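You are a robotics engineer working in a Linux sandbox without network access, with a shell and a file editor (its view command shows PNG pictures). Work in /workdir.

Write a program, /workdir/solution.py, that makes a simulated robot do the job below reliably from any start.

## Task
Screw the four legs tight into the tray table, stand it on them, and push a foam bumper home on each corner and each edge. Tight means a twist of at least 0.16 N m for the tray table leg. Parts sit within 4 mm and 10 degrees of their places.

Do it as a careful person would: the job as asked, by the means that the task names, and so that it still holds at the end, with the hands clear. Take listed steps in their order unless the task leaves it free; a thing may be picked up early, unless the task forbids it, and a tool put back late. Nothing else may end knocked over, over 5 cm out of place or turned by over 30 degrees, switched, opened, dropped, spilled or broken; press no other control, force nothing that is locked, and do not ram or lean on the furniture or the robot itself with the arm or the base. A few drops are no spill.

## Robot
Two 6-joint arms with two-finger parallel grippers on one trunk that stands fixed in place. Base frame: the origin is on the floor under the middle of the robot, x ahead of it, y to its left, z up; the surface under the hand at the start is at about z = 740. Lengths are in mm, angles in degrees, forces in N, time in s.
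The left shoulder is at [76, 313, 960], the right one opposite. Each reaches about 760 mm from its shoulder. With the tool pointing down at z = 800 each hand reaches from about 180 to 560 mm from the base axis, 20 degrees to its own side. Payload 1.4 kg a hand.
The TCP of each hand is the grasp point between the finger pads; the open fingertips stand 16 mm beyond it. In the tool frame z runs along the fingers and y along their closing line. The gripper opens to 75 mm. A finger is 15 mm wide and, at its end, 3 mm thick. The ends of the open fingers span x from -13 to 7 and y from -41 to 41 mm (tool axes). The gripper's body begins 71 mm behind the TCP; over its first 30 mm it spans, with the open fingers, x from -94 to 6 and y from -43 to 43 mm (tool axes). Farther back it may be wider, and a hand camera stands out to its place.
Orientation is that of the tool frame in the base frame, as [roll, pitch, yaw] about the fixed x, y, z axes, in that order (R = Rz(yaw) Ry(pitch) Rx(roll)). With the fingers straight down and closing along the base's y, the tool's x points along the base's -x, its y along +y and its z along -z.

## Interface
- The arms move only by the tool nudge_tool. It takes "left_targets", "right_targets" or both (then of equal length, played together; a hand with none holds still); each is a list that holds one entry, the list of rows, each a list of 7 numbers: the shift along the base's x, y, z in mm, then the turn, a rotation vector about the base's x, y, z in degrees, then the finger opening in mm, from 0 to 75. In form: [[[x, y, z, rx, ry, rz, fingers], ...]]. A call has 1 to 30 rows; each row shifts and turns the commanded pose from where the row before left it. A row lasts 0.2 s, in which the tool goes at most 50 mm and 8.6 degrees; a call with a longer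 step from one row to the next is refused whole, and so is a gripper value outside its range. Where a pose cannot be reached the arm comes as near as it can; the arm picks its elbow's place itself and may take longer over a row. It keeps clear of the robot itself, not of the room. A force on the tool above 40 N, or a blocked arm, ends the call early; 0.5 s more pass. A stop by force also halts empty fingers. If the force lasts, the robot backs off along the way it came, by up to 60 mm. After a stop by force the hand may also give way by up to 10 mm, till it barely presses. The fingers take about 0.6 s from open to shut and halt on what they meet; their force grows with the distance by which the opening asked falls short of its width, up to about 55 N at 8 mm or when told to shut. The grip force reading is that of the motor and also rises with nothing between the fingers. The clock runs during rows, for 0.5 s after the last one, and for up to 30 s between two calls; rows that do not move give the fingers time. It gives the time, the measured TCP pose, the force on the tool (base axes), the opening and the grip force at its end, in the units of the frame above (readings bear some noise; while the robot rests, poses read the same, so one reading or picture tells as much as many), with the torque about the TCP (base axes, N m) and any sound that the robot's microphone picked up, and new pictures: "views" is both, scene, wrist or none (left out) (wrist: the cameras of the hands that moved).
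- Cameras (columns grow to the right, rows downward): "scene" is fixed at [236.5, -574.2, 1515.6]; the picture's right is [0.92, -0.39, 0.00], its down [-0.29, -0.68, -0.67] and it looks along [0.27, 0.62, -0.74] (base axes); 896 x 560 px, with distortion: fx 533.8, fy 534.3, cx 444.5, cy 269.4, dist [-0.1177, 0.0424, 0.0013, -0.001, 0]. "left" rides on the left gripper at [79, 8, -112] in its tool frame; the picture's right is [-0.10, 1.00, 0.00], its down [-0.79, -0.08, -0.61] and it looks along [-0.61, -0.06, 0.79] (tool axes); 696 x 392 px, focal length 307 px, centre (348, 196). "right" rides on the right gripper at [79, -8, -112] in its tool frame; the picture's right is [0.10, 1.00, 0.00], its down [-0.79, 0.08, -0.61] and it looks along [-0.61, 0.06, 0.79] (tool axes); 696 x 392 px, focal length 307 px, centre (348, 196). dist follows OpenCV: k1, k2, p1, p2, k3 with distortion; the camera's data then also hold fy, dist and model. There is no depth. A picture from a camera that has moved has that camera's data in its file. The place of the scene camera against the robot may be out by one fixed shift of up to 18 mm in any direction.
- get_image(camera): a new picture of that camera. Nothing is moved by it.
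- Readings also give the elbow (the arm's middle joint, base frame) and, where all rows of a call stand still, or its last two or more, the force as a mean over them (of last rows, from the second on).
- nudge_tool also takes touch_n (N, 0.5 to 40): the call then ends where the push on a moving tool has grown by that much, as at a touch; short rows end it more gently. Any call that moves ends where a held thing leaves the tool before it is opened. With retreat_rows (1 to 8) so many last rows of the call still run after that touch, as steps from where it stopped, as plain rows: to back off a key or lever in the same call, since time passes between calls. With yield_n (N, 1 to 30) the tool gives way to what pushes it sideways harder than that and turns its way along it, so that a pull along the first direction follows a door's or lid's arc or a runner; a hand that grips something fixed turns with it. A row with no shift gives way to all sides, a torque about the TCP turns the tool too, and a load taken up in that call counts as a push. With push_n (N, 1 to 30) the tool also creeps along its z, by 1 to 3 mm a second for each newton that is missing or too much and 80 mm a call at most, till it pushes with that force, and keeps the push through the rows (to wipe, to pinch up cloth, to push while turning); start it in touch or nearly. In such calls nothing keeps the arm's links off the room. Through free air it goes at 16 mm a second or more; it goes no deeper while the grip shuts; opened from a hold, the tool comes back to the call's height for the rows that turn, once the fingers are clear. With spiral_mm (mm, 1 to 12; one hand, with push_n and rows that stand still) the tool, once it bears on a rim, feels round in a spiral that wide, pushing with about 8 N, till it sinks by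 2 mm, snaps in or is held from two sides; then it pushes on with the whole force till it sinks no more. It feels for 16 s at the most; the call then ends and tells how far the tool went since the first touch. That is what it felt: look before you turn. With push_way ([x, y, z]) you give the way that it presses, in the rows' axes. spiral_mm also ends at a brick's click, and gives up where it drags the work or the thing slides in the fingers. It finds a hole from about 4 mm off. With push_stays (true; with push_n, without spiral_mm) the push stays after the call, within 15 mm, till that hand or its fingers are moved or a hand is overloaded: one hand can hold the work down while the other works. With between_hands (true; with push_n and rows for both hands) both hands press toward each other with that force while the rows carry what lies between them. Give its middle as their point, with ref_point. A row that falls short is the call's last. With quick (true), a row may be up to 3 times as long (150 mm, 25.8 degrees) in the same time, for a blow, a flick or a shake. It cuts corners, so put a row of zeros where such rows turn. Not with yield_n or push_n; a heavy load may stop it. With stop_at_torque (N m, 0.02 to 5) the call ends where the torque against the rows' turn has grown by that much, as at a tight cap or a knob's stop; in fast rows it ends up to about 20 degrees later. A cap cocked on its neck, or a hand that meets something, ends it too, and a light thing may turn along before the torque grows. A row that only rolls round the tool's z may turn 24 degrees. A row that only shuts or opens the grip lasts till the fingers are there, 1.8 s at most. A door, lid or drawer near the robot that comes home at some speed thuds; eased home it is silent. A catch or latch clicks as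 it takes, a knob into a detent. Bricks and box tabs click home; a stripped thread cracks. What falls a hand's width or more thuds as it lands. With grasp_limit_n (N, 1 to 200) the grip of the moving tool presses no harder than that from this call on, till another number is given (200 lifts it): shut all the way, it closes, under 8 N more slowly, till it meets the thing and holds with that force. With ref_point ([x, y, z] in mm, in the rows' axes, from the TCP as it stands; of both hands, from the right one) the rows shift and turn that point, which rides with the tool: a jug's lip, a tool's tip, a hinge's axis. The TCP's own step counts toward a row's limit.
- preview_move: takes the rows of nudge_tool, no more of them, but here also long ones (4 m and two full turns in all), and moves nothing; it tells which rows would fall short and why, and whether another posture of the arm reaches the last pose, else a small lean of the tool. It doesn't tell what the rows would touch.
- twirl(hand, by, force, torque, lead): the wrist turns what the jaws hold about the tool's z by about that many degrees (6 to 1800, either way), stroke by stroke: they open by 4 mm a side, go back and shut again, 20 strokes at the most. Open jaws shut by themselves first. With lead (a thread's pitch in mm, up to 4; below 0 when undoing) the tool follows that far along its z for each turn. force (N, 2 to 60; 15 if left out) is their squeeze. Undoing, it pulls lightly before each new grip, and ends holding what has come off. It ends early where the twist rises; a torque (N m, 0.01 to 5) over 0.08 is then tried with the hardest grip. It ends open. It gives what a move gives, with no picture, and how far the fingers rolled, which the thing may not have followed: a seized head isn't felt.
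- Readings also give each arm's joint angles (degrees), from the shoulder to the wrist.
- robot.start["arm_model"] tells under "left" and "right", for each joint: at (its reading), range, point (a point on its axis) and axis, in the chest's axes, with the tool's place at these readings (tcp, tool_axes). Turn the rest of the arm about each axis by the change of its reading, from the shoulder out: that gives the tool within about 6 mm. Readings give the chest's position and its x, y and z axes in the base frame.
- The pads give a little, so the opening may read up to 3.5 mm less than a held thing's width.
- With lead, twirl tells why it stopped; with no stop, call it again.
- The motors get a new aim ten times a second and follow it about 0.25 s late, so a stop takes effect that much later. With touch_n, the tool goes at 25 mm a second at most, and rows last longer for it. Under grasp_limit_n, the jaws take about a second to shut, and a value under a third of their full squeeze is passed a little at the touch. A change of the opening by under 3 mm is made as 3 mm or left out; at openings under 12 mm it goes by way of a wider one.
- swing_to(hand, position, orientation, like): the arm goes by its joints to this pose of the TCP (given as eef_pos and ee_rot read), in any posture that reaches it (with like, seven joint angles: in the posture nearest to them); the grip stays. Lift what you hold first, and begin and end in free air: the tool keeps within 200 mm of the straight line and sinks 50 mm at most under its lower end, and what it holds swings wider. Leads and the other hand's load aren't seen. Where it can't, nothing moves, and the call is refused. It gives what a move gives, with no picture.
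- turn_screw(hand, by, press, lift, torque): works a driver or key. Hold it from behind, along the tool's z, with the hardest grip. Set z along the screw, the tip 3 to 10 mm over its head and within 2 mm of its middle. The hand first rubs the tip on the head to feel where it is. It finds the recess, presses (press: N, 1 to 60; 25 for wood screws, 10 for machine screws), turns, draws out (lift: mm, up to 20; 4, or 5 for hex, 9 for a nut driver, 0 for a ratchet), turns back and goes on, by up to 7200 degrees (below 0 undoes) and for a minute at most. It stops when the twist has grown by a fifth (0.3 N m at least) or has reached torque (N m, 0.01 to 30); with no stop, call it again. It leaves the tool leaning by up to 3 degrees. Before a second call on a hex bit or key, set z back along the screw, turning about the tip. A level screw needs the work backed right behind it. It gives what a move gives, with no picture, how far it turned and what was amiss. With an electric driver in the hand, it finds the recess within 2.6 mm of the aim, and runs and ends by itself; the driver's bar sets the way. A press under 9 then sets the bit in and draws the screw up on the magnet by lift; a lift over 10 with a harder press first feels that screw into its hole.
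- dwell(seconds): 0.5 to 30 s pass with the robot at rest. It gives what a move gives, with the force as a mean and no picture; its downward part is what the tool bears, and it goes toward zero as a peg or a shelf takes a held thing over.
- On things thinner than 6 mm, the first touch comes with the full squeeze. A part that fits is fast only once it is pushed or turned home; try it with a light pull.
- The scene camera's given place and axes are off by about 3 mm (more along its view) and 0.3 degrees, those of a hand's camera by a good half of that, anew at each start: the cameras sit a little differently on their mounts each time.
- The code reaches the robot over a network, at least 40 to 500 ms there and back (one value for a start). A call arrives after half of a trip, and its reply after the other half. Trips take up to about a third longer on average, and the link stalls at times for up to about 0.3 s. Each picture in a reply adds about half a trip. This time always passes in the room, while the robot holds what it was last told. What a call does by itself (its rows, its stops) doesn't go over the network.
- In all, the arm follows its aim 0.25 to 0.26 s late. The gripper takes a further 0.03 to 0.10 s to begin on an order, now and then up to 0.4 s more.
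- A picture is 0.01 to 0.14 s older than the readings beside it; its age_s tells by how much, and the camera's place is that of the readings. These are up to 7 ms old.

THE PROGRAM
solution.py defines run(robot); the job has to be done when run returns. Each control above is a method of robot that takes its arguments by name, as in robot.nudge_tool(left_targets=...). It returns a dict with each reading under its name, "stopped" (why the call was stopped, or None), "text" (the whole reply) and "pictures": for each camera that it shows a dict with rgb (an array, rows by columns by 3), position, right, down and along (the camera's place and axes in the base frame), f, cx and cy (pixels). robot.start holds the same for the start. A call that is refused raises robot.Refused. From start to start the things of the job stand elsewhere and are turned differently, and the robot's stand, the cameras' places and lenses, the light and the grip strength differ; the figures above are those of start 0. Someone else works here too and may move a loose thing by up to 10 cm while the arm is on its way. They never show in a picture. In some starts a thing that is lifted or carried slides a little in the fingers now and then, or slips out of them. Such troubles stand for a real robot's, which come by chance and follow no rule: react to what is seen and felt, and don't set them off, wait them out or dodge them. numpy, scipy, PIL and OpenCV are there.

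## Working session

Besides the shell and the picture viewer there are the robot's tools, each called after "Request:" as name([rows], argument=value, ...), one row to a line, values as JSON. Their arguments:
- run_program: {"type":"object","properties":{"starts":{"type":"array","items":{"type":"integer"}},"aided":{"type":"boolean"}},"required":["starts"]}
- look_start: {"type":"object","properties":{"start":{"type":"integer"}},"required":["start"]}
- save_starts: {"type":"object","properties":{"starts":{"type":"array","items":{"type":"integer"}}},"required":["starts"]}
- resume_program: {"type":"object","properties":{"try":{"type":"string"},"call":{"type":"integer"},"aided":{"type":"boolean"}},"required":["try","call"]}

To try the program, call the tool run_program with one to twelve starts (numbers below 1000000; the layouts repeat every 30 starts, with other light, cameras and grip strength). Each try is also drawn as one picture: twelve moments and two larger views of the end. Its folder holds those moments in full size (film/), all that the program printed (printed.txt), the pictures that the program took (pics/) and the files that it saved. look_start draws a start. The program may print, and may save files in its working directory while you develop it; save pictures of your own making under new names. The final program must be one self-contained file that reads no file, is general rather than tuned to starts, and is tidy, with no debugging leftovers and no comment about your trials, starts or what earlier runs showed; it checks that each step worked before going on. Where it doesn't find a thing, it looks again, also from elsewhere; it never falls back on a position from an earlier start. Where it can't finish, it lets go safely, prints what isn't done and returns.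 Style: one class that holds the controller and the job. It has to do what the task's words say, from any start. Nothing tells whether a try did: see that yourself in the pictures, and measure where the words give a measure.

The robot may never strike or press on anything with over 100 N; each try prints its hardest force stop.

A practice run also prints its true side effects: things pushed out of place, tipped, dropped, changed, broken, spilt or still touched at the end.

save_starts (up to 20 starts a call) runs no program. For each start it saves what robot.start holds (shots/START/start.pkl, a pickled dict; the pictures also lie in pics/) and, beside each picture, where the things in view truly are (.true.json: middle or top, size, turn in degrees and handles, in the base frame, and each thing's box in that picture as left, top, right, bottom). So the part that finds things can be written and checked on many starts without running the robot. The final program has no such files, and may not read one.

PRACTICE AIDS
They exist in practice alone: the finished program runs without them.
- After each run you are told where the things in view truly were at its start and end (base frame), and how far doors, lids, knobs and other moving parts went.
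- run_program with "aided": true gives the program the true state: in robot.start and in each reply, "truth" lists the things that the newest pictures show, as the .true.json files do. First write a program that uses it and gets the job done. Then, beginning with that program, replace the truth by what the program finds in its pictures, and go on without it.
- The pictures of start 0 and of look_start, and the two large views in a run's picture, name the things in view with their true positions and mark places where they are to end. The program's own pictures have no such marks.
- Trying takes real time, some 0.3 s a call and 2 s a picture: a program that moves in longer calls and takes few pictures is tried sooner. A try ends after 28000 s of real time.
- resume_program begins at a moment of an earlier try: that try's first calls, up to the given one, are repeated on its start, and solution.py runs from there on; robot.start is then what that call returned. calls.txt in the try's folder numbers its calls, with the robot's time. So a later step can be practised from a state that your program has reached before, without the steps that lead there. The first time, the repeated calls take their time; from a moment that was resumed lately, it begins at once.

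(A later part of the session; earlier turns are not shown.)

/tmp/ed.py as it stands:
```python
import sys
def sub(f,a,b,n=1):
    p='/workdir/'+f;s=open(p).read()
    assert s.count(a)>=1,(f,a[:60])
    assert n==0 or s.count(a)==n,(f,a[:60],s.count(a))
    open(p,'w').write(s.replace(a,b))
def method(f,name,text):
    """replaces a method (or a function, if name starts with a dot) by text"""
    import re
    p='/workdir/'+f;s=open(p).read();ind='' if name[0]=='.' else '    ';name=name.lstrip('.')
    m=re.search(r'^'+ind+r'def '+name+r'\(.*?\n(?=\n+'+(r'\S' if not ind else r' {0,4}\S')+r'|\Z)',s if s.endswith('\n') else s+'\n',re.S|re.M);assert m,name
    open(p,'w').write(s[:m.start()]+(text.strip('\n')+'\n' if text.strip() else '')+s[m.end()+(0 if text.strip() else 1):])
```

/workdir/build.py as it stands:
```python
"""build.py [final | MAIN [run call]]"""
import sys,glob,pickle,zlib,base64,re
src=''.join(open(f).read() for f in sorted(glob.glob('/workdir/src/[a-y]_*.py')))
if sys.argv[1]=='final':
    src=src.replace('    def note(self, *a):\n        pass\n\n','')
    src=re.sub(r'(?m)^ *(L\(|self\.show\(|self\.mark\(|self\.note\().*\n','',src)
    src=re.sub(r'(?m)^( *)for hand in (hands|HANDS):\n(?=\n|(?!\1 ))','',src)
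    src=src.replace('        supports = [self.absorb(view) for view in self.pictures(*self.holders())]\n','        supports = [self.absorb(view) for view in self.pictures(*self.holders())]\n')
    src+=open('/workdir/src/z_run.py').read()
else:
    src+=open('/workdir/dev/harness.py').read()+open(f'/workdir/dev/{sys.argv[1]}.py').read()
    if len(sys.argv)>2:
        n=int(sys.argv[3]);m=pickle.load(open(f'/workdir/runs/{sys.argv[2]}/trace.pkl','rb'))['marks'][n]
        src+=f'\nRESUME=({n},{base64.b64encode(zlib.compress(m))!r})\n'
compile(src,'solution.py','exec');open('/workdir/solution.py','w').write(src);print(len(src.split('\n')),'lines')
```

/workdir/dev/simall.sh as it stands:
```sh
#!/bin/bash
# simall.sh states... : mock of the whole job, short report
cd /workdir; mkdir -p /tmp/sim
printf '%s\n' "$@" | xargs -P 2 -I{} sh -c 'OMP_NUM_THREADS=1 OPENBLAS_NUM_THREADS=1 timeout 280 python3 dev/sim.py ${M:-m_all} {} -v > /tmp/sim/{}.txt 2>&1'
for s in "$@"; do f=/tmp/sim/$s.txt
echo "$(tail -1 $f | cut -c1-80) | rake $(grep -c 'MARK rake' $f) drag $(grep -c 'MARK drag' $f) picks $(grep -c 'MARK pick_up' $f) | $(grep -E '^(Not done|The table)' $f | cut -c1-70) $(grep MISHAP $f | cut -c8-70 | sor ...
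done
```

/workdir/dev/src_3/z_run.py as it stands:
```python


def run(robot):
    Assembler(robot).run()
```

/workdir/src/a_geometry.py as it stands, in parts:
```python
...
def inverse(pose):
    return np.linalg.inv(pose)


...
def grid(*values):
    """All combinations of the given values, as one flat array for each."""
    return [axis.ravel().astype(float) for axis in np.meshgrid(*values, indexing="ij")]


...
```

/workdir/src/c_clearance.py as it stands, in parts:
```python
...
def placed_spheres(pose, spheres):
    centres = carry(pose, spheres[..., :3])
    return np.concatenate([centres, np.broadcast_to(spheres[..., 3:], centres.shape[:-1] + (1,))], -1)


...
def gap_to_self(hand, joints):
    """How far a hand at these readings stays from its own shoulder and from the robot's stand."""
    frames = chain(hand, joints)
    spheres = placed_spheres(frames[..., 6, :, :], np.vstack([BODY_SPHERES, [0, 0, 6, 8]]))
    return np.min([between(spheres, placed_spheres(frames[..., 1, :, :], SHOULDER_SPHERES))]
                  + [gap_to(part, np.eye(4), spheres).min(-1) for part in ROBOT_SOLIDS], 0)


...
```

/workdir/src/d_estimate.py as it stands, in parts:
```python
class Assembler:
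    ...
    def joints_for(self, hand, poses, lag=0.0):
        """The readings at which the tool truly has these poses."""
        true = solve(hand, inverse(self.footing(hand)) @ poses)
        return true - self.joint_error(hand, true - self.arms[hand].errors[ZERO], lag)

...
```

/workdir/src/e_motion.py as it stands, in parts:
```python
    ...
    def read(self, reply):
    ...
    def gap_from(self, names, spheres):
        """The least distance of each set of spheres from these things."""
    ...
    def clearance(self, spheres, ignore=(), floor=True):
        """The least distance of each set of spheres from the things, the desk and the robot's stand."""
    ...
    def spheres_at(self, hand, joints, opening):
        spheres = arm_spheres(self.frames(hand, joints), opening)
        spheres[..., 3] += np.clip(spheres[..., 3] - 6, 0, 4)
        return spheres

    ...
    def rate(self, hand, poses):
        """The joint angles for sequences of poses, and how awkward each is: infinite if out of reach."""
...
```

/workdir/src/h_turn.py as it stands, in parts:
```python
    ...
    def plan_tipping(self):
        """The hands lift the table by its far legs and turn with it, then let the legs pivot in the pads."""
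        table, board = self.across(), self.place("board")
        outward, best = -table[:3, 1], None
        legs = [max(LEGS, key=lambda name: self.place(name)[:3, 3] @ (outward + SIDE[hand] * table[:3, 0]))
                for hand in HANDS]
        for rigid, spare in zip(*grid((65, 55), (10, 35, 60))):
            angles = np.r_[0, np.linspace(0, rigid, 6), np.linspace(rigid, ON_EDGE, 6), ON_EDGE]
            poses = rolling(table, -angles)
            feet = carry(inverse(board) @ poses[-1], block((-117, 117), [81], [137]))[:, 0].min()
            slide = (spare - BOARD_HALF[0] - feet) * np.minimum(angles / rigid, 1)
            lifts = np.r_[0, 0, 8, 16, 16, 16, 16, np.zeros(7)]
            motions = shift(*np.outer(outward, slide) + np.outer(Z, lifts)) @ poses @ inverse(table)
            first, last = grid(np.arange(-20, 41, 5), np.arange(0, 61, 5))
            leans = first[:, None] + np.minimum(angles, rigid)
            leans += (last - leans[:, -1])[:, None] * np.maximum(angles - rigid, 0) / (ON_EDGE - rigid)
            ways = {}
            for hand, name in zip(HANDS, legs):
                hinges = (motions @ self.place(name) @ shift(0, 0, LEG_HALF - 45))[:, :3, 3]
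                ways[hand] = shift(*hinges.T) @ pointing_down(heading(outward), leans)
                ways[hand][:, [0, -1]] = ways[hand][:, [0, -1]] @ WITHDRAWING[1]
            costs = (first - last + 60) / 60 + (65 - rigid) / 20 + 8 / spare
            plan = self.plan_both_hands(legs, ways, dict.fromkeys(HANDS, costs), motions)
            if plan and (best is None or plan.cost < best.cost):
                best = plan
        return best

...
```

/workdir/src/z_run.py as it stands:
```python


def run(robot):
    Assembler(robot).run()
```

```bash
cd /workdir; cat > dev/m_dbg2.py <<'EOF'
def main(a):
    f0=type(a).feasible
    def f(s,hand,poses,costs,opening,ignore=(),margin=2.5,enough=40,carried=None):
        r=f0(s,hand,poses,costs,opening,ignore,margin,enough,carried)
        rough,c=s.rate(hand,poses)
        ok=np.isfinite(c)
        j=s.joints_for(hand,poses[ok]); sp=s.spheres_at(hand,j,opening)
        g1=s.clearance(sp,[*ignore,*carried[0]]); g2=gap_to_self(hand,j)-7; g3=s.gap_from(carried[0],placed_spheres(inverse(carried[1]),sp))
        tot=np.minimum(np.minimum(g1,g2),g3).min(-1); i=np.argmax(tot)
        print('  feas',hand,len(poses),'reach',ok.sum(),'ok',np.isfinite(r).sum())
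        print('    things',g1[i].round(),'\n    self',g2[i].round(),'\n    table',g3[i].round(), poses[ok][i,-2,:3,3].round(), j[i,-2].round())
        return r
    type(a).feasible=f
    print(a.plan_tipping())
EOF
python3 dev/sim.py m_dbg2 110; cat src/c_clearance.py | sed -n 1,110p
```

```text
  feas left 169 reach 72 ok 0
    things [48. 48. 50. 56. 57. 51. 36. 37. 36. 23. 18. 16. 14. 48.] 
    self [72. 89. 94. 94. 79. 47. 18. 16.  0. -7. -9. -8. -9. 11.] 
    table [ 99.  60.  60.  60.  60.  60.  60.  60.  61.  63.  46.  17. -10.  34.] [203. 226. 901.] [-24. -18. 137.  58.  -2. -22.]
  feas left 169 reach 91 ok 0
    things [48. 48. 50. 55. 58. 54. 43. 44. 44. 42. 33. 29. 26. 52.] 
    self [72. 89. 96. 98. 92. 64. 40. 38. 20.  9.  4.  2.  0. 19.] 
    table [ 99.  60.  60.  60.  60.  60.  60.  60.  61.  63.  46.  17. -10.  34.] [228. 226. 901.] [-21. -13. 133.  56.  -2. -19.]
  feas left 169 reach 91 ok 0
    things [48. 48. 50. 54. 58. 56. 49. 50. 49. 49. 47. 38. 32. 52.] 
    self [ 72.  89.  98. 102. 105.  82.  62.  61.  40.  25.  15.   8.   3.  23.] 
    table [99. 60. 60. 60. 60. 60. 60. 60. 61. 63. 52. 24. -2. 42.] [253. 226. 901.] [-20. -12. 132.  52.  -3. -18.]
  feas left 169 reach 108 ok 0
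    things [48. 48. 50. 53. 57. 57. 52. 52. 51. 50. 37. 25. 14. 48.] 
    self [ 72.  89.  95.  97. 100.  82.  59.  55.  35.  21.  10.   0.  -9.  11.] 
    table [ 99.  60.  60.  60.  60.  60.  60.  60.  61.  63.  46.  17. -10.  34.] [203. 226. 901.] [-24. -18. 137.  58.  -2. -22.]
  feas left 169 reach 130 ok 0
    things [48. 48. 49. 52. 56. 58. 55. 55. 54. 53. 53. 39. 26. 52.] 
    self [ 72.  89.  97. 101. 108. 100.  81.  78.  56.  39.  24.  12.   0.  19.] 
    table [ 99.  60.  60.  60.  60.  60.  60.  60.  61.  63.  46.  17. -10.  34.] [228. 226. 901.] [-21. -13. 133.  56.  -2. -19.]
  feas left 169 reach 142 ok 0
    things [48. 48. 49. 52. 55. 58. 57. 57. 56. 55. 54. 48. 32. 52.] 
    self [ 72.  89.  97. 105. 115. 117. 104. 101.  76.  54.  35.  18.   3.  23.] 
    table [99. 60. 60. 60. 60. 60. 60. 60. 61. 63. 52. 24. -2. 42.] [253. 226. 901.] [-20. -12. 132.  52.  -3. -18.]
None
== 110 calls 0 pics 0 t 0 cpu 2
# ------------------------------------------------------------------------------------ clearance

# Spheres as (x, z, radius) in a finger's plane, and as (x, y, z, radius) in the frames of the links.
FINGER_SPHERES = np.array([
    [-2, 14, 1.6], [6, 14, 1.6], [-8, 5, 2], [6, 5, 2], [-13, -3, 2.3], [5.5, -3, 2.3],
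    [-19, -12, 2.8], [-7, -12, 2.8], [5, -12, 2.8], [-29, -28, 6], [-13, -28, 6], [2, -28, 6],
    [-42, -50, 11], [-22, -50, 11], [-3, -50, 11], [-64, -64, 11], [-84, -68, 11]])
BODY_SPHERES = np.array([[x, y, -86, 17] for x in (-79, -44, -9) for y in (-28, 0, 28)]
                        + [[-44, 0, -122, 34], [15, 0, -125, 16], [48, 0, -125, 16], [88, 0, -125, 30]])
LINK_SPHERES = {1: np.array([[0, 0, z, 48] for z in (135, 200, 264)]),
                2: np.array([[-60, 0, z, 40] for z in (20, 75, 130, 185, 240)]),
                3: np.array([[0, 0, 37, 38], [-35, 0, 70, 34], [0, 0, 74, 38], [-70, 0, 88, 38]])}
SHOULDER_SPHERES = np.array([[0, 0, 0, 62], [0, 0, 70, 44], [0, 0, 135, 44], [0, 0, 200, 44]])
ARM_GAP, SPARSE = 38.0, np.r_[0, 7, 12, 15, 17, 24, 29, 32, 34, 36, 40, 42:59]


def hand_spheres(opening):
    """The spheres, as rows of place and radius, that cover a hand; the fingers' come first."""
    x, z, radius = FINGER_SPHERES.T
    return np.concatenate([np.c_[x, side * (opening / 2 + radius), z, radius] for side in (-1, 1)]
                          + [BODY_SPHERES])


def arm_spheres(frames, opening):
    groups = {6: hand_spheres(opening), **LINK_SPHERES}
    return np.concatenate([placed_spheres(frames[..., link, :, :], spheres)
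                           for link, spheres in groups.items()], -2)


def placed_spheres(pose, spheres):
    centres = carry(pose, spheres[..., :3])
    return np.concatenate([centres, np.broadcast_to(spheres[..., 3:], centres.shape[:-1] + (1,))], -1)


ROBOT_SOLIDS = [solid((-100, 174), (-440, 440), (780, 860)), solid((-95, -5), (-45, 45), (860, 2000), True)] + [
    solid((10, 110), (y - 50, y + 50), (860, 985), True) for y in (-300, 300)]


def gap_to(part, pose, spheres):
    """The distance of each sphere from a solid of a thing that has this pose."""
    local = np.abs(carry(inverse(pose @ part.frame), spheres[..., :3]))
    excess = local - part.half
    if part.is_round:
        excess = np.stack([length(local[..., :2]) - part.half[0], excess[..., 2]], -1)
    return length(np.maximum(excess, 0)) + np.minimum(excess.max(-1), 0) - spheres[..., 3]


def between(first, second):
    """The least distance between two sets of spheres."""
    offsets = first[..., :, None, :] - second[..., None, :, :] * [1, 1, 1, -1]
    return (length(offsets[..., :3]) - offsets[..., 3]).min((-1, -2))


def gap_to_self(hand, joints):
    """How far a hand at these readings stays from its own shoulder and from the robot's stand."""
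    frames = chain(hand, joints)
    spheres = placed_spheres(frames[..., 6, :, :], np.vstack([BODY_SPHERES, [0, 0, 6, 8]]))
    return np.min([between(spheres, placed_spheres(frames[..., 1, :, :], SHOULDER_SPHERES))]
                  + [gap_to(part, np.eye(4), spheres).min(-1) for part in ROBOT_SOLIDS], 0)


def subdivided(path, step):
    """A path of joint angles with no joint moving by more than step from point to point."""
    counts = np.ceil(np.abs(np.diff(path, axis=0)).max(1) / step + 1e-6).astype(int)
    return np.concatenate([path[:1]] + [np.linspace(a, b, count + 1)[1:]
                                        for a, b, count in zip(path, path[1:], counts)])


def straight(start, end, count):
    """Poses on the straight way from start, which is left out, to end."""
    twist = difference(end, start)
    return np.array([moved(start, twist * (i + 1) / count) for i in range(count)])


FINGER_TAPER = 28.0
PUSH_OPENING = {"corner bumper": 28.0, "long bumper": 0.0, "short bumper": 0.0}


def tip_height(poses, opening):
    """The height at which the fingers end."""
    spheres = placed_spheres(poses, hand_spheres(opening)[:2 * len(FINGER_SPHERES)])
    return (spheres[..., 2] - spheres[..., 3]).min(-1)


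def gap_to_kind(kind, poses, opening):
    """The distance of a hand at these poses from a thing of this kind that lies at the origin."""
    spheres = placed_spheres(poses, hand_spheres(opening))
    return np.min([gap_to(part, np.eye(4), spheres) for part in SHAPES[kind].solids], (0, 2))


def bumper_grasps(kind):
    """Grasps across an upright bumper with their costs, and for each the way that brings it onto the rim.

    Tilted, the part of the slot that is farthest from the fingers slides down the rim till its upper
    lip lands on the top, and is then pressed on.  The held part stays out, so that there is room for
    the inner finger.  An edge bumper's end goes on just short of the corner bumper and then slides
    up to it.  The ways and their forces are in the frame of the bumper's place.
    """
    is_corner, half = kind == "corner bumper", SHAPES[kind].solids[0].half[0]
    spots = [37] if is_corner else (-45, -25, -5) if half > 100 else (-45, -33)
    along, lean, roll = grid(spots, np.arange(-60, 61, 7.5), (0, 180))
    grasps = shift(along, 4, 0) @ pointing_down(0, lean) @ spin(2, roll)
    grasps = grasps @ shift(0, 0, (tip_height(grasps, FOAM_OPENING) + 10) / np.cos(lean * RAD))
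    # Each step: along, out, up, tilt, share of the yaw; then the forces along, inward and down.
    if is_corner:
        mirror, lip, yaw = np.eye(4)[[1, 0, 2, 3]], shift(40, FOAM_LIP, TRAY_HALF[2]), 0 * along
        grasps = mirror @ grasps @ np.diag([1, -1, 1, 1])
        steps = [(-29, 34, 40, 9, 0, 0, 0, 0), (-27, 24, 6, 9, 0, 0, 0, 0), (-29, 17, 7, 9, 0, 0, 1.5, 0),
                 (-29, 16, -1, 9, 0, 0, 2, 3.5), (-29, 11, 0, 3, 0, 0, 4, 3), (-29, 2, 0, 0, 0, 0, 5, 1)]
    else:
```

```bash
cd /workdir; cat > /tmp/e.py <<'EOF'
exec(open('/workdir/dev/ed.py').read())
sub('src/h_turn.py',"grid((65, 55), (10, 35, 60))","grid((65, 55), (10, 35, 60, 85, 110))")
sub('src/h_turn.py',"(65 - rigid) / 20 + 8 / spare","(65 - rigid) / 20 + 8 / spare + max(spare - 60, 0) / 50")
EOF
python3 /tmp/e.py; dev/simall.sh 10 9 15 18 20 21 23 24
```

```text
== 10 calls 483 pics 117 t 1217 cpu 47 | rake 0 drag 0 picks 22 | The table is assembled. 
== 9 calls 521 pics 132 t 1304 cpu 59 | rake 6 drag 1 picks 20 | The table is assembled. 
== 15 calls 503 pics 120 t 1242 cpu 45 | rake 0 drag 1 picks 22 | The table is assembled. 
== 18 calls 512 pics 123 t 1279 cpu 69 | rake 1 drag 1 picks 23 | The table is assembled. 
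== 20 calls 456 pics 111 t 1166 cpu 43 | rake 0 drag 0 picks 20 | The table is assembled. 
== 21 calls 474 pics 114 t 1189 cpu 44 | rake 0 drag 0 picks 21 | The table is assembled. 
== 23 calls 478 pics 114 t 1216 cpu 46 | rake 0 drag 1 picks 20 | The table is assembled. 
== 24 calls 507 pics 123 t 1251 cpu 48 | rake 0 drag 1 picks 23 | The table is assembled. 
```

```bash
cd /workdir; ls runs | grep -E '^05[0-9]' | tr '\n' ' '; python3 build.py m_all; wc -l solution.py; (nohup dev/simall.sh 26 27 28 29 > /tmp/simall_out.txt 2>&1 &)
```

```text
050_start22 051_start0 052_start0 052_start1 052_start2 052_start3 052_start4 052_start5 052_start6 052_start7 052_start8 052_start9 053_start0 053_start1 053_start12 053_start16 053_start2 053_start25 053_start3 053_start4 053_start5 053_start7 053_start8 053_start9 054_start0 054_start1 054_start12 054_start16 054_start2 054_start25 054_start3 054_start4 054_start5 054_start7 054_start8 054_start9 055_start12 2923 lines
2922 solution.py
```

Request:
run_program(starts=[0,1,3,4,7,9,10,12,13,17,19,22], aided=true)

```text
start 0: the program ran to its end; ended at 2009 s after 727 calls; force stops 1, the hardest at 51 N; side effects: none; picture: runs/056_start0/film.png
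truly, at the start (base frame, mm): tray table top middle [460.0, 60.0, 760.0], turned -90.0 degrees; tray table leg middle [553.0, 462.0, 761.0], turned -27.0 degrees; tray table leg middle [754.0, 419.0, 756.0], turned -5.0 degrees; tray table leg middle [553.0, 269.0, 762.0], turned -94.0 degrees; tray table leg middle [571.0, 352.0, 762.0], turned -36.0 degrees; corner bumper middle [421.0, 294.0, 762.0], turned 45.0 degrees; corner bumper middle [421.0, 394.0, 762.0], turned 45.0 degrees; corner bumper middle [331.0, 294.0, 762.0], turned 45.0 degrees; corner bumper middle [331.0, 394.0, 762.0], turned 45.0 degrees; long edge bumper middle [460.0, -161.0, 762.0], turned 0.0 degrees; short edge bumper middle [380.0, -286.0, 762.0], turned 0.0 degrees; long edge bumper middle [460.0, -223.0, 762.0], turned 0.0 degrees; short edge bumper middle [540.0, -286.0, 762.0], turned 0.0 degrees; work board middle [460.0, 60.0, 743.0], turned -90.0 degrees
truly, at the end (base frame, mm): tray table top middle [347.0, 82.0, 876.0], turned -80.0 degrees; tray table leg middle [302.0, -45.0, 811.0], turned 22.0 degrees; tray table leg middle [434.0, -21.0, 811.0], turned 51.0 degrees; corner bumper middle [275.0, -85.0, 884.0], turned -35.0 degrees; corner bumper middle [419.0, 249.0, 884.0], turned 145.0 degrees; corner bumper middle [474.0, -48.0, 884.0], turned 55.0 degrees; corner bumper middle [220.0, 213.0, 884.0], turned -125.0 degrees; long edge bumper middle [239.0, 62.0, 884.0], turned -80.0 degrees; short edge bumper middle [318.0, 240.0, 884.0], turned -170.0 degrees; long edge bumper middle [455.0, 102.0, 884.0], turned 100.0 degrees; short edge bumper middle [376.0, -75.0, 884.0], turned 10.0 degrees
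next_step: the leg 4 or the tray is not where it was
next_step: the leg 1 has moved
next_step: the leg 1 has moved
The table is assembled.
calls 727 time 2008.7 cpu 186 wall 2710

start 1: the program ran to its end; ended at 2336 s after 772 calls; force stops 1, the hardest at 40 N; side effects: none; picture: runs/056_start1/film.png
truly, at the start (base frame, mm): tray table top middle [453.0, 21.0, 760.0], turned 175.0 degrees; tray table leg middle [632.0, 401.0, 761.0], turned -175.0 degrees; tray table leg middle [535.0, 184.0, 762.0], turned 158.0 degrees; tray table leg middle [593.0, 339.0, 762.0], turned 146.0 degrees; tray table leg middle [590.0, 251.0, 762.0], turned -157.0 degrees; corner bumper middle [421.0, 244.0, 762.0], turned 45.0 degrees; corner bumper middle [421.0, 344.0, 762.0], turned 45.0 degrees; corner bumper middle [331.0, 244.0, 762.0], turned 45.0 degrees; corner bumper middle [331.0, 344.0, 762.0], turned 45.0 degrees; long edge bumper middle [460.0, -211.0, 762.0], turned 0.0 degrees; short edge bumper middle [380.0, -336.0, 762.0], turned 0.0 degrees; long edge bumper middle [460.0, -273.0, 762.0], turned 0.0 degrees; short edge bumper middle [540.0, -336.0, 762.0], turned 0.0 degrees; work board middle [460.0, 10.0, 743.0], turned -90.0 degrees
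truly, at the end (base frame, mm): tray table top middle [366.0, 35.0, 876.0], turned -91.0 degrees; tray table leg middle [430.0, -84.0, 811.0], turned -45.0 degrees; corner bumper middle [471.0, 183.0, 884.0], turned 134.0 degrees; corner bumper middle [463.0, -119.0, 884.0], turned 44.0 degrees; corner bumper middle [268.0, 188.0, 884.0], turned -136.0 degrees; long edge bumper middle [476.0, 32.0, 884.0], turned 89.0 degrees; short edge bumper middle [370.0, 195.0, 884.0], turned 179.0 degrees; long edge bumper middle [461.0, -272.0, 763.0], turned -1.0 degrees; short edge bumper middle [362.0, -125.0, 884.0], turned -1.0 degrees
next_step: a move was stopped: out of reach
next_step: a move was stopped: out of reach
next_step: the right hand didn't come down on the table
next_step: the right hand didn't come down on the table
next_step: the corner bumper 1 or the tray is not where it was
next_step: the long bumper 1 didn't go onto the rim
next_step: the short bumper 1 has moved
next_step: the short bumper 1 didn't go onto the rim
next_step: no bumper can be brought to its place
next_step: no bumper can be brought to its place
next_step: no bumper can be brought to its place
next_step: no bumper can be brought to its place
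next_step: no bumper can be brought to its place
next_step: no bumper can be brought to its place
next_step: no bumper can be brought to its place
next_step: no bumper can be brought to its place
Not done: the long bumper 1 isn't pushed home
calls 772 time 2336.1 cpu 161 wall 3253

start 3: the program ran to its end; ended at 1829 s after 626 calls; force stops 3, the hardest at 49 N; side effects: none; picture: runs/056_start3/film.png
truly, at the start (base frame, mm): tray table top middle [460.0, -90.0, 760.0], turned -90.0 degrees; tray table leg middle [640.0, 57.0, 760.0], turned 95.0 degrees; tray table leg middle [589.0, 165.0, 761.0], turned 168.0 degrees; tray table leg middle [658.0, 226.0, 756.0], turned 86.0 degrees; tray table leg middle [517.0, 315.0, 761.0], turned -137.0 degrees; corner bumper middle [421.0, 144.0, 762.0], turned 45.0 degrees; corner bumper middle [421.0, 244.0, 762.0], turned 45.0 degrees; corner bumper middle [331.0, 144.0, 762.0], turned 45.0 degrees; corner bumper middle [331.0, 244.0, 762.0], turned 45.0 degrees; long edge bumper middle [460.0, -311.0, 762.0], turned 0.0 degrees; short edge bumper middle [380.0, -436.0, 762.0], turned 0.0 degrees; long edge bumper middle [460.0, -373.0, 762.0], turned 0.0 degrees; short edge bumper middle [540.0, -436.0, 762.0], turned 0.0 degrees; work board middle [460.0, -90.0, 743.0], turned -90.0 degrees
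truly, at the end (base frame, mm): tray table top middle [366.0, -90.0, 876.0], turned -98.0 degrees; tray table leg middle [417.0, -215.0, 811.0], turned -82.0 degrees; tray table leg middle [284.0, -197.0, 811.0], turned 85.0 degrees; corner bumper middle [246.0, -226.0, 884.0], turned -53.0 degrees; corner bumper middle [487.0, 46.0, 884.0], turned 127.0 degrees; corner bumper middle [446.0, -253.0, 884.0], turned 37.0 degrees; corner bumper middle [286.0, 74.0, 884.0], turned -143.0 degrees; long edge bumper middle [257.0, -75.0, 884.0], turned -98.0 degrees; short edge bumper middle [345.0, -248.0, 884.0], turned -8.0 degrees; long edge bumper middle [475.0, -105.0, 884.0], turned 82.0 degrees; short edge bumper middle [388.0, 69.0, 884.0], turned 172.0 degrees
next_step: the long bumper 2 has come off the rim
next_step: the long bumper 2 has come off the rim
The table is assembled.
calls 626 time 1828.5 cpu 198 wall 2580

start 4: the program ran to its end; ended at 1572 s after 541 calls; force stops 0; side effects: none; picture: runs/056_start4/film.png
truly, at the start (base frame, mm): tray table top middle [410.0, 110.0, 760.0], turned -90.0 degrees; tray table leg middle [416.0, 525.0, 761.0], turned 175.0 degrees; tray table leg middle [572.0, 203.0, 761.0], turned -144.0 degrees; tray table leg middle [583.0, 89.0, 761.0], turned -133.0 degrees; tray table leg middle [513.0, 523.0, 761.0], turned 102.0 degrees; corner bumper middle [371.0, 344.0, 762.0], turned 45.0 degrees; corner bumper middle [371.0, 444.0, 762.0], turned 45.0 degrees; corner bumper middle [281.0, 344.0, 762.0], turned 45.0 degrees; corner bumper middle [281.0, 444.0, 762.0], turned 45.0 degrees; long edge bumper middle [410.0, -111.0, 762.0], turned 0.0 degrees; short edge bumper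 middle [330.0, -236.0, 762.0], turned 0.0 degrees; long edge bumper middle [410.0, -173.0, 762.0], turned 0.0 degrees; short edge bumper middle [490.0, -236.0, 762.0], turned 0.0 degrees; work board middle [410.0, 110.0, 743.0], turned -90.0 degrees
truly, at the end (base frame, mm): tray table top middle [350.0, 139.0, 876.0], turned -87.0 degrees; tray table leg middle [410.0, 260.0, 811.0], turned 20.0 degrees; tray table leg middle [276.0, 252.0, 811.0], turned 81.0 degrees; tray table leg middle [289.0, 19.0, 811.0], turned 115.0 degrees; corner bumper middle [459.0, -6.0, 884.0], turned 48.0 degrees; corner bumper middle [442.0, 296.0, 884.0], turned 138.0 degrees; corner bumper middle [257.0, -17.0, 884.0], turned -42.0 degrees; corner bumper middle [240.0, 285.0, 884.0], turned -132.0 degrees; long edge bumper middle [212.0, 131.0, 883.0], turned -77.0 degrees; short edge bumper middle [331.0, -235.0, 762.0], turned 0.0 degrees; long edge bumper middle [411.0, -172.0, 762.0], turned 0.0 degrees; short edge bumper middle [491.0, -235.0, 762.0], turned 0.0 degrees
next_step: the long bumper 1 can't be pushed from anywhere
next_step: the long bumper 1 can't be pushed from anywhere
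next_step: the long bumper 1 can't be pushed from anywhere
next_step: the long bumper 1 can't be pushed from anywhere
next_step: the long bumper 1 can't be pushed from anywhere
next_step: the long bumper 1 can't be pushed from anywhere
next_step: the long bumper 1 can't be pushed from anywhere
Not done: the long bumper 1 isn't pushed home; the long bumper 2 isn't pushed home; the short bumper 1 isn't pushed home; the short bumper 2 isn't pushed home
calls 541 time 1572.0 cpu 142 wall 2128

start 7: the program ran to its end; ended at 811 s after 278 calls; force stops 0; side effects: none; picture: runs/056_start7/film.png
truly, at the start (base frame, mm): tray table top middle [346.0, -53.0, 760.0], turned 93.0 degrees; tray table leg middle [545.0, 278.0, 761.0], turned 106.0 degrees; tray table leg middle [565.0, 337.0, 761.0], turned 99.0 degrees; tray table leg middle [457.0, 247.0, 762.0], turned -168.0 degrees; tray table leg middle [435.0, 388.0, 760.0], turned -176.0 degrees; corner bumper middle [371.0, 194.0, 762.0], turned 45.0 degrees; corner bumper middle [371.0, 294.0, 762.0], turned 45.0 degrees; corner bumper middle [281.0, 194.0, 762.0], turned 45.0 degrees; corner bumper middle [281.0, 294.0, 762.0], turned 45.0 degrees; long edge bumper middle [410.0, -261.0, 762.0], turned 0.0 degrees; short edge bumper middle [330.0, -386.0, 762.0], turned 0.0 degrees; long edge bumper middle [410.0, -323.0, 762.0], turned 0.0 degrees; short edge bumper middle [490.0, -386.0, 762.0], turned 0.0 degrees; work board middle [410.0, -40.0, 743.0], turned -90.0 degrees
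truly, at the end (base frame, mm): tray table top middle [347.0, -46.0, 760.0], turned 92.0 degrees; tray table leg middle [284.0, -166.0, 825.0], turned 107.0 degrees; tray table leg middle [443.0, 301.0, 811.0], turned 99.0 degrees; tray table leg middle [418.0, -161.0, 825.0], turned -168.0 degrees; tray table leg middle [410.0, 73.0, 825.0], turned -164.0 degrees; corner bumper middle [371.0, 194.0, 762.0], turned 45.0 degrees; corner bumper middle [371.0, 294.0, 762.0], turned 45.0 degrees; corner bumper middle [281.0, 194.0, 762.0], turned 45.0 degrees; corner bumper middle [281.0, 294.0, 762.0], turned 45.0 degrees; long edge bumper middle [410.0, -260.0, 762.0], turned 0.0 degrees; short edge bumper middle [330.0, -385.0, 762.0], turned 0.0 degrees; long edge bumper middle [410.0, -322.0, 762.0], turned 0.0 degrees; short edge bumper middle [490.0, -385.0, 762.0], turned 0.0 degrees
next_step: the leg 1 or the tray is not where it was
next_step: the leg 1 or the tray is not where it was
next_step: the leg 1 or the tray is not where it was
next_step: the leg 1 or the tray is not where it was
next_step: the leg 1 or the tray is not where it was
Not done: the leg 1 isn't screwed tight; the table doesn't stand on its legs; the corner bumper 1 isn't pushed home; the corner bumper 2 isn't pushed home; the corner bumper 3 isn't pushed home; the corner bumper 4 isn't pushed home; the long bumper 1 isn't pushed home; the long bumper 2 isn't pushed home; the short bumper 1 isn't pushed home; the short bumper 2 isn't pushed home
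calls 278 time 810.6 cpu 82 wall 1085

start 9: the program ran to its end; ended at 1443 s after 526 calls; force stops 0; side effects: none; picture: runs/056_start9/film.png
truly, at the start (base frame, mm): tray table top middle [442.0, -51.0, 760.0], turned 82.0 degrees; tray table leg middle [695.0, 113.0, 755.0], turned 164.0 degrees; tray table leg middle [601.0, 373.0, 761.0], turned -163.0 degrees; tray table leg middle [710.0, 46.0, 756.0], turned 167.0 degrees; tray table leg middle [621.0, 272.0, 761.0], turned -117.0 degrees; corner bumper middle [421.0, 194.0, 762.0], turned 45.0 degrees; corner bumper middle [421.0, 294.0, 762.0], turned 45.0 degrees; corner bumper middle [331.0, 194.0, 762.0], turned 45.0 degrees; corner bumper middle [331.0, 294.0, 762.0], turned 45.0 degrees; long edge bumper middle [460.0, -261.0, 762.0], turned 0.0 degrees; short edge bumper middle [380.0, -386.0, 762.0], turned 0.0 degrees; long edge bumper middle [460.0, -323.0, 762.0], turned 0.0 degrees; short edge bumper middle [540.0, -386.0, 762.0], turned 0.0 degrees; work board middle [460.0, -40.0, 743.0], turned -90.0 degrees
truly, at the end (base frame, mm): tray table top middle [356.0, -37.0, 876.0], turned 89.0 degrees; tray table leg middle [425.0, 79.0, 811.0], turned 66.0 degrees; tray table leg middle [422.0, -155.0, 811.0], turned -28.0 degrees; tray table leg middle [291.0, 81.0, 811.0], turned -98.0 degrees; tray table leg middle [288.0, -153.0, 811.0], turned -37.0 degrees; corner bumper middle [460.0, 113.0, 884.0], turned 134.0 degrees; corner bumper middle [257.0, 115.0, 884.0], turned -136.0 degrees; corner bumper middle [332.0, 193.0, 762.0], turned 45.0 degrees; corner bumper middle [332.0, 294.0, 762.0], turned 45.0 degrees; long edge bumper middle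 [460.0, -261.0, 762.0], turned 0.0 degrees; short edge bumper middle [380.0, -386.0, 762.0], turned 0.0 degrees; long edge bumper middle [460.0, -323.0, 762.0], turned 0.0 degrees; short edge bumper middle [540.0, -386.0, 762.0], turned 0.0 degrees
next_step: the left hand missed the corner bumper 1
next_step: a move was stopped: stopped in row 3 (left hand): the held thing left the tool; the commanded pose is now the measured one
next_step: a move was stopped: stopped in row 3 (left hand): the held thing left the tool; the commanded pose is now the measured one
next_step: a move was stopped: stopped in row 3 (left hand): the held thing left the tool; the commanded pose is now the measured one
next_step: a move was stopped: stopped in row 3 (left hand): the held thing left the tool; the commanded pose is now the measured one
next_step: a move was stopped: stopped in row 3 (left hand): the held thing left the tool; the commanded pose is now the measured one
next_step: a move was stopped: stopped in row 3 (left hand): the held thing left the tool; the commanded pose is now the measured one
next_step: a move was stopped: stopped in row 3 (left hand): the held thing left the tool; the commanded pose is now the measured one
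Not done: the corner bumper 1 isn't pushed home; the corner bumper 2 isn't pushed home; the corner bumper 3 isn't pushed home; the long bumper 1 isn't pushed home; the long bumper 2 isn't pushed home; the short bumper 1 isn't pushed home; the short bumper 2 isn't pushed home
calls 526 time 1443.0 cpu 111 wall 1821

start 10: the program ran to its end; ended at 1908 s after 689 calls; force stops 0; side effects: none; picture: runs/056_start10/film.png
truly, at the start (base frame, mm): tray table top middle [310.0, 109.0, 760.0], turned -90.0 degrees; tray table leg middle [524.0, 506.0, 761.0], turned 89.0 degrees; tray table leg middle [401.0, 413.0, 761.0], turned -168.0 degrees; tray table leg middle [572.0, 440.0, 759.0], turned 54.0 degrees; tray table leg middle [420.0, 496.0, 762.0], turned -156.0 degrees; corner bumper middle [321.0, 344.0, 762.0], turned 45.0 degrees; corner bumper middle [321.0, 444.0, 762.0], turned 45.0 degrees; corner bumper middle [231.0, 344.0, 762.0], turned 45.0 degrees; corner bumper middle [231.0, 444.0, 762.0], turned 45.0 degrees; long edge bumper middle [360.0, -111.0, 762.0], turned 0.0 degrees; short edge bumper middle [280.0, -236.0, 762.0], turned 0.0 degrees; long edge bumper middle [360.0, -173.0, 762.0], turned 0.0 degrees; short edge bumper middle [440.0, -236.0, 762.0], turned 0.0 degrees; work board middle [360.0, 110.0, 743.0], turned -90.0 degrees; tray table leaflet middle [683.0, 58.0, 873.0], turned -81.0 degrees
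truly, at the end (base frame, mm): tray table top middle [360.0, 141.0, 876.0], turned -86.0 degrees; tray table leg middle [418.0, 263.0, 811.0], turned -146.0 degrees; tray table leg middle [302.0, 20.0, 811.0], turned 113.0 degrees; tray table leg middle [284.0, 253.0, 811.0], turned -28.0 degrees; tray table leg middle [436.0, 30.0, 811.0], turned -75.0 degrees; corner bumper middle [449.0, 300.0, 884.0], turned 139.0 degrees; corner bumper middle [473.0, -2.0, 884.0], turned 49.0 degrees; corner bumper middle [215.0, 269.0, 762.0], turned -109.0 degrees; long edge bumper middle [250.0, 133.0, 884.0], turned -86.0 degrees; short edge bumper middle [265.0, 304.0, 884.0], turned -159.0 degrees; long edge bumper middle [470.0, 150.0, 884.0], turned 94.0 degrees; short edge bumper middle [372.0, -18.0, 884.0], turned 4.0 degrees
next_step: the short bumper 1 has come off the rim
next_step: the tray is not where it was
next_step: the short bumper 1 was not found
next_step: the tray is not where it was
next_step: no bumper can be brought to its place
next_step: no bumper can be brought to its place
Not done: the short bumper 1 isn't pushed home
calls 689 time 1908.2 cpu 232 wall 2683

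start 12: the program ran to its end; ended at 2551 s after 920 calls; force stops 0; side effects: tray strip1 on the floor; picture: runs/056_start12/film.png
truly, at the start (base frame, mm): tray table top middle [460.0, 110.0, 760.0], turned -90.0 degrees; tray table leg middle [705.0, 117.0, 756.0], turned 165.0 degrees; tray table leg middle [622.0, 376.0, 761.0], turned 169.0 degrees; tray table leg middle [304.0, 143.0, 762.0], turned -170.0 degrees; tray table leg middle [424.0, 537.0, 760.0], turned -8.0 degrees; corner bumper middle [421.0, 344.0, 762.0], turned 45.0 degrees; corner bumper middle [421.0, 444.0, 762.0], turned 45.0 degrees; corner bumper middle [331.0, 344.0, 762.0], turned 45.0 degrees; corner bumper middle [331.0, 444.0, 762.0], turned 45.0 degrees; long edge bumper middle [460.0, -111.0, 762.0], turned 0.0 degrees; short edge bumper middle [380.0, -236.0, 762.0], turned 0.0 degrees; long edge bumper middle [460.0, -173.0, 762.0], turned 0.0 degrees; short edge bumper middle [540.0, -236.0, 762.0], turned 0.0 degrees; work board middle [460.0, 110.0, 743.0], turned -90.0 degrees
truly, at the end (base frame, mm): tray table top middle [379.0, 123.0, 876.0], turned -84.0 degrees; tray table leg middle [300.0, 232.0, 811.0], turned 137.0 degrees; tray table leg middle [433.0, 246.0, 811.0], turned -52.0 degrees; corner bumper middle [463.0, 284.0, 884.0], turned 141.0 degrees; corner bumper middle [262.0, 262.0, 884.0], turned -129.0 degrees; corner bumper middle [495.0, -17.0, 884.0], turned 51.0 degrees; long edge bumper middle [184.0, 324.0, 15.0], turned -126.0 degrees; short edge bumper middle [362.0, 282.0, 884.0], turned -174.0 degrees; long edge bumper middle [269.0, 111.0, 884.0], turned -84.0 degrees; short edge bumper middle [396.0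, -37.0, 884.0], turned 6.0 degrees
next_step: a move was stopped: stopped in row 8 (left hand): the held thing left the tool; the commanded pose is now the measured one
next_step: a move was stopped: stopped in row 6 (left hand): the held thing left the tool; the commanded pose is now the measured one
next_step: a move was stopped: out of reach
next_step: the long bumper 1 has come off the rim
next_step: the long bumper 1 was not found
next_step: the long bumper 1 was not found
next_step: the long bumper 1 was not found
next_step: the short bumper 2 has come off the rim
next_step: the short bumper 1 didn't go onto the rim
next_step: no bumper can be brought to its place
next_step: no bumper can be brought to its place
next_step: no bumper can be brought to its place
next_step: no bumper can be brought to its place
next_step: no bumper can be brought to its place
next_step: no bumper can be brought to its place
next_step: no bumper can be brought to its place
next_step: no bumper can be brought to its place
Not done: the long bumper 1 isn't pushed home
calls 920 time 2551.1 cpu 306 wall 3362

start 13: the program ran to its end; ended at 1940 s after 685 calls; force stops 2, the hardest at 50 N; side effects: none; picture: runs/056_start13/film.png
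truly, at the start (base frame, mm): tray table top middle [410.0, -40.0, 760.0], turned -90.0 degrees; tray table leg middle [614.0, 121.0, 758.0], turned 28.0 degrees; tray table leg middle [477.0, 355.0, 761.0], turned -67.0 degrees; tray table leg middle [555.0, 235.0, 761.0], turned -121.0 degrees; tray table leg middle [575.0, 33.0, 761.0], turned -139.0 degrees; corner bumper middle [371.0, 194.0, 762.0], turned 45.0 degrees; corner bumper middle [371.0, 294.0, 762.0], turned 45.0 degrees; corner bumper middle [281.0, 194.0, 762.0], turned 45.0 degrees; corner bumper middle [281.0, 294.0, 762.0], turned 45.0 degrees; long edge bumper middle [410.0, -261.0, 762.0], turned 0.0 degrees; short edge bumper middle [330.0, -386.0, 762.0], turned 0.0 degrees; long edge bumper middle [410.0, -323.0, 762.0], turned 0.0 degrees; short edge bumper middle [490.0, -386.0, 762.0], turned 0.0 degrees; work board middle [410.0, -40.0, 743.0], turned -90.0 degrees
truly, at the end (base frame, mm): tray table top middle [381.0, -46.0, 876.0], turned -101.0 degrees; tray table leg middle [424.0, -174.0, 811.0], turned -35.0 degrees; tray table leg middle [339.0, 81.0, 811.0], turned 39.0 degrees; tray table leg middle [470.0, 55.0, 811.0], turned -52.0 degrees; tray table leg middle [293.0, -148.0, 811.0], turned -42.0 degrees; corner bumper middle [510.0, 82.0, 884.0], turned 124.0 degrees; corner bumper middle [312.0, 122.0, 884.0], turned -146.0 degrees; corner bumper middle [225.0, -188.0, 884.0], turned -33.0 degrees; corner bumper middle [451.0, -215.0, 884.0], turned 34.0 degrees; long edge bumper middle [273.0, -29.0, 884.0], turned -101.0 degrees; short edge bumper middle [330.0, -385.0, 762.0], turned 0.0 degrees; long edge bumper middle [489.0, -68.0, 884.0], turned 79.0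 degrees; short edge bumper middle [490.0, -385.0, 762.0], turned 0.0 degrees
next_step: the left hand lost the leg 4
next_step: the long bumper 2 has moved
next_step: a move was stopped: out of reach
Not done: the long bumper 2 isn't pushed home; the short bumper 1 isn't pushed home; the short bumper 2 isn't pushed home
calls 683 time 1940.0 cpu 232 wall 2801

start 17: the program ran to its end; ended at 1275 s after 443 calls; force stops 0; side effects: none; picture: runs/056_start17/film.png
truly, at the start (base frame, mm): tray table top middle [471.0, 25.0, 760.0], turned 9.0 degrees; tray table leg middle [753.0, 330.0, 756.0], turned -32.0 degrees; tray table leg middle [618.0, 298.0, 761.0], turned 67.0 degrees; tray table leg middle [527.0, 192.0, 762.0], turned -106.0 degrees; tray table leg middle [388.0, 192.0, 762.0], turned -87.0 degrees; corner bumper middle [421.0, 294.0, 762.0], turned 45.0 degrees; corner bumper middle [421.0, 394.0, 762.0], turned 45.0 degrees; corner bumper middle [331.0, 294.0, 762.0], turned 45.0 degrees; corner bumper middle [331.0, 394.0, 762.0], turned 45.0 degrees; long edge bumper middle [460.0, -161.0, 762.0], turned 0.0 degrees; short edge bumper middle [380.0, -286.0, 762.0], turned 0.0 degrees; long edge bumper middle [460.0, -223.0, 762.0], turned 0.0 degrees; short edge bumper middle [540.0, -286.0, 762.0], turned 0.0 degrees; work board middle [460.0, 60.0, 743.0], turned -90.0 degrees
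truly, at the end (base frame, mm): tray table top middle [338.0, 69.0, 876.0], turned 89.0 degrees; tray table leg middle [407.0, 185.0, 811.0], turned 14.0 degrees; tray table leg middle [273.0, 187.0, 811.0], turned 27.0 degrees; tray table leg middle [403.0, -49.0, 811.0], turned 169.0 degrees; corner bumper middle [427.0, 298.0, 762.0], turned 49.0 degrees; corner bumper middle [422.0, 393.0, 762.0], turned 45.0 degrees; corner bumper middle [332.0, 294.0, 762.0], turned 45.0 degrees; corner bumper middle [332.0, 393.0, 762.0], turned 45.0 degrees; long edge bumper middle [460.0, -161.0, 762.0], turned 0.0 degrees; short edge bumper middle [380.0, -286.0, 762.0], turned 0.0 degrees; long edge bumper middle [460.0, -223.0, 762.0], turned 0.0 degrees; short edge bumper middle [540.0, -286.0, 762.0], turned 0.0 degrees
next_step: the leg 4 or the tray is not where it was
next_step: the leg 2 didn't find its stud
next_step: a move was stopped: out of reach
next_step: the right hand didn't come down on the table
next_step: the right hand didn't come down on the table
next_step: the right hand didn't come down on the table
next_step: the right hand didn't come down on the table
next_step: the right hand didn't come down on the table
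next_step: the right hand didn't come down on the table
Not done: the table doesn't stand on its legs; the corner bumper 1 isn't pushed home; the corner bumper 2 isn't pushed home; the corner bumper 3 isn't pushed home; the corner bumper 4 isn't pushed home; the long bumper 1 isn't pushed home; the long bumper 2 isn't pushed home; the short bumper 1 isn't pushed home; the short bumper 2 isn't pushed home
calls 443 time 1274.7 cpu 81 wall 1699

start 19: the program ran to its end; ended at 704 s after 257 calls; force stops 0; side effects: none; picture: runs/056_start19/film.png
truly, at the start (base frame, mm): tray table top middle [484.0, -111.0, 760.0], turned 88.0 degrees; tray table leg middle [661.0, -21.0, 762.0], turned -68.0 degrees; tray table leg middle [617.0, 254.0, 762.0], turned -137.0 degrees; tray table leg middle [649.0, 88.0, 762.0], turned 158.0 degrees; tray table leg middle [578.0, 155.0, 762.0], turned 163.0 degrees; corner bumper middle [471.0, 144.0, 762.0], turned 45.0 degrees; corner bumper middle [471.0, 244.0, 762.0], turned 45.0 degrees; corner bumper middle [381.0, 144.0, 762.0], turned 45.0 degrees; corner bumper middle [381.0, 244.0, 762.0], turned 45.0 degrees; long edge bumper middle [510.0, -311.0, 762.0], turned 0.0 degrees; short edge bumper middle [430.0, -436.0, 762.0], turned 0.0 degrees; long edge bumper middle [510.0, -373.0, 762.0], turned 0.0 degrees; short edge bumper middle [590.0, -436.0, 762.0], turned 0.0 degrees; work board middle [510.0, -90.0, 743.0], turned -90.0 degrees
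truly, at the end (base frame, mm): tray table top middle [382.0, -95.0, 760.0], turned 108.0 degrees; tray table leg middle [363.0, -52.0, 774.0], turned 137.0 degrees; tray table leg middle [615.0, 257.0, 762.0], turned 137.0 degrees; tray table leg middle [353.0, -227.0, 825.0], turned -124.0 degrees; tray table leg middle [481.0, -186.0, 825.0], turned 105.0 degrees; corner bumper middle [471.0, 244.0, 762.0], turned 45.0 degrees; corner bumper middle [381.0, 144.0, 762.0], turned 45.0 degrees; corner bumper middle [381.0, 244.0, 762.0], turned 45.0 degrees; long edge bumper middle [510.0, -310.0, 762.0], turned 0.0 degrees; short edge bumper middle [430.0, -435.0, 762.0], turned 0.0 degrees; long edge bumper middle [510.0, -372.0, 762.0], turned 0.0 degrees; short edge bumper middle [590.0, -435.0, 762.0], turned 0.0 degrees
next_step: a move was stopped: stopped in row 5 (left hand): the held thing left the tool; the commanded pose is now the measured one
next_step: the leg 1 or the tray is not where it was
next_step: the leg 1 or the tray is not where it was
next_step: the leg 1 or the tray is not where it was
next_step: the leg 1 or the tray is not where it was
next_step: the leg 1 or the tray is not where it was
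Not done: the leg 1 isn't screwed tight; the leg 3 isn't screwed tight; the table doesn't stand on its legs; the corner bumper 1 isn't pushed home; the corner bumper 2 isn't pushed home; the corner bumper 3 isn't pushed home; the corner bumper 4 isn't pushed home; the long bumper 1 isn't pushed home; the long bumper 2 isn't pushed home; the short bumper 1 isn't pushed home; the short bumper 2 isn't pushed home
calls 257 time 704.1 cpu 78 wall 895

start 22: the program ran to its end; ended at 2185 s after 709 calls; force stops 0; side effects: none; picture: runs/056_start22/film.png
truly, at the start (base frame, mm): tray table top middle [360.0, 10.0, 760.0], turned -90.0 degrees; tray table leg middle [498.0, 287.0, 761.0], turned 95.0 degrees; tray table leg middle [468.0, 377.0, 761.0], turned -96.0 degrees; tray table leg middle [446.0, 215.0, 811.0], turned 16.0 degrees; tray table leg middle [507.0, 191.0, 762.0], turned -177.0 degrees; corner bumper middle [321.0, 244.0, 762.0], turned 45.0 degrees; corner bumper middle [321.0, 344.0, 762.0], turned 45.0 degrees; corner bumper middle [231.0, 244.0, 762.0], turned 45.0 degrees; corner bumper middle [231.0, 344.0, 762.0], turned 45.0 degrees; long edge bumper middle [360.0, -211.0, 762.0], turned 0.0 degrees; short edge bumper middle [280.0, -336.0, 762.0], turned 0.0 degrees; long edge bumper middle [360.0, -273.0, 762.0], turned 0.0 degrees; short edge bumper middle [440.0, -336.0, 762.0], turned 0.0 degrees; work board middle [360.0, 10.0, 743.0], turned -90.0 degrees; tray table leaflet middle [710.0, 101.0, 873.0], turned -87.0 degrees
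truly, at the end (base frame, mm): tray table top middle [360.0, 41.0, 876.0], turned -88.0 degrees; tray table leg middle [288.0, 155.0, 811.0], turned 109.0 degrees; corner bumper middle [467.0, -106.0, 884.0], turned 47.0 degrees; corner bumper middle [455.0, 196.0, 884.0], turned 137.0 degrees; corner bumper middle [265.0, -115.0, 884.0], turned -43.0 degrees; corner bumper middle [252.0, 188.0, 884.0], turned -133.0 degrees; long edge bumper middle [470.0, 45.0, 884.0], turned 92.0 degrees; short edge bumper middle [353.0, 201.0, 884.0], turned -178.0 degrees; long edge bumper middle [250.0, 36.0, 884.0], turned -88.0 degrees; short edge bumper middle [367.0, -119.0, 884.0], turned 2.0 degrees
next_step: the corner bumper 4 has moved
next_step: a move was stopped: out of reach
next_step: the short bumper 2 didn't go onto the rim
The table is assembled.
calls 709 time 2184.4 cpu 179 wall 2932
```

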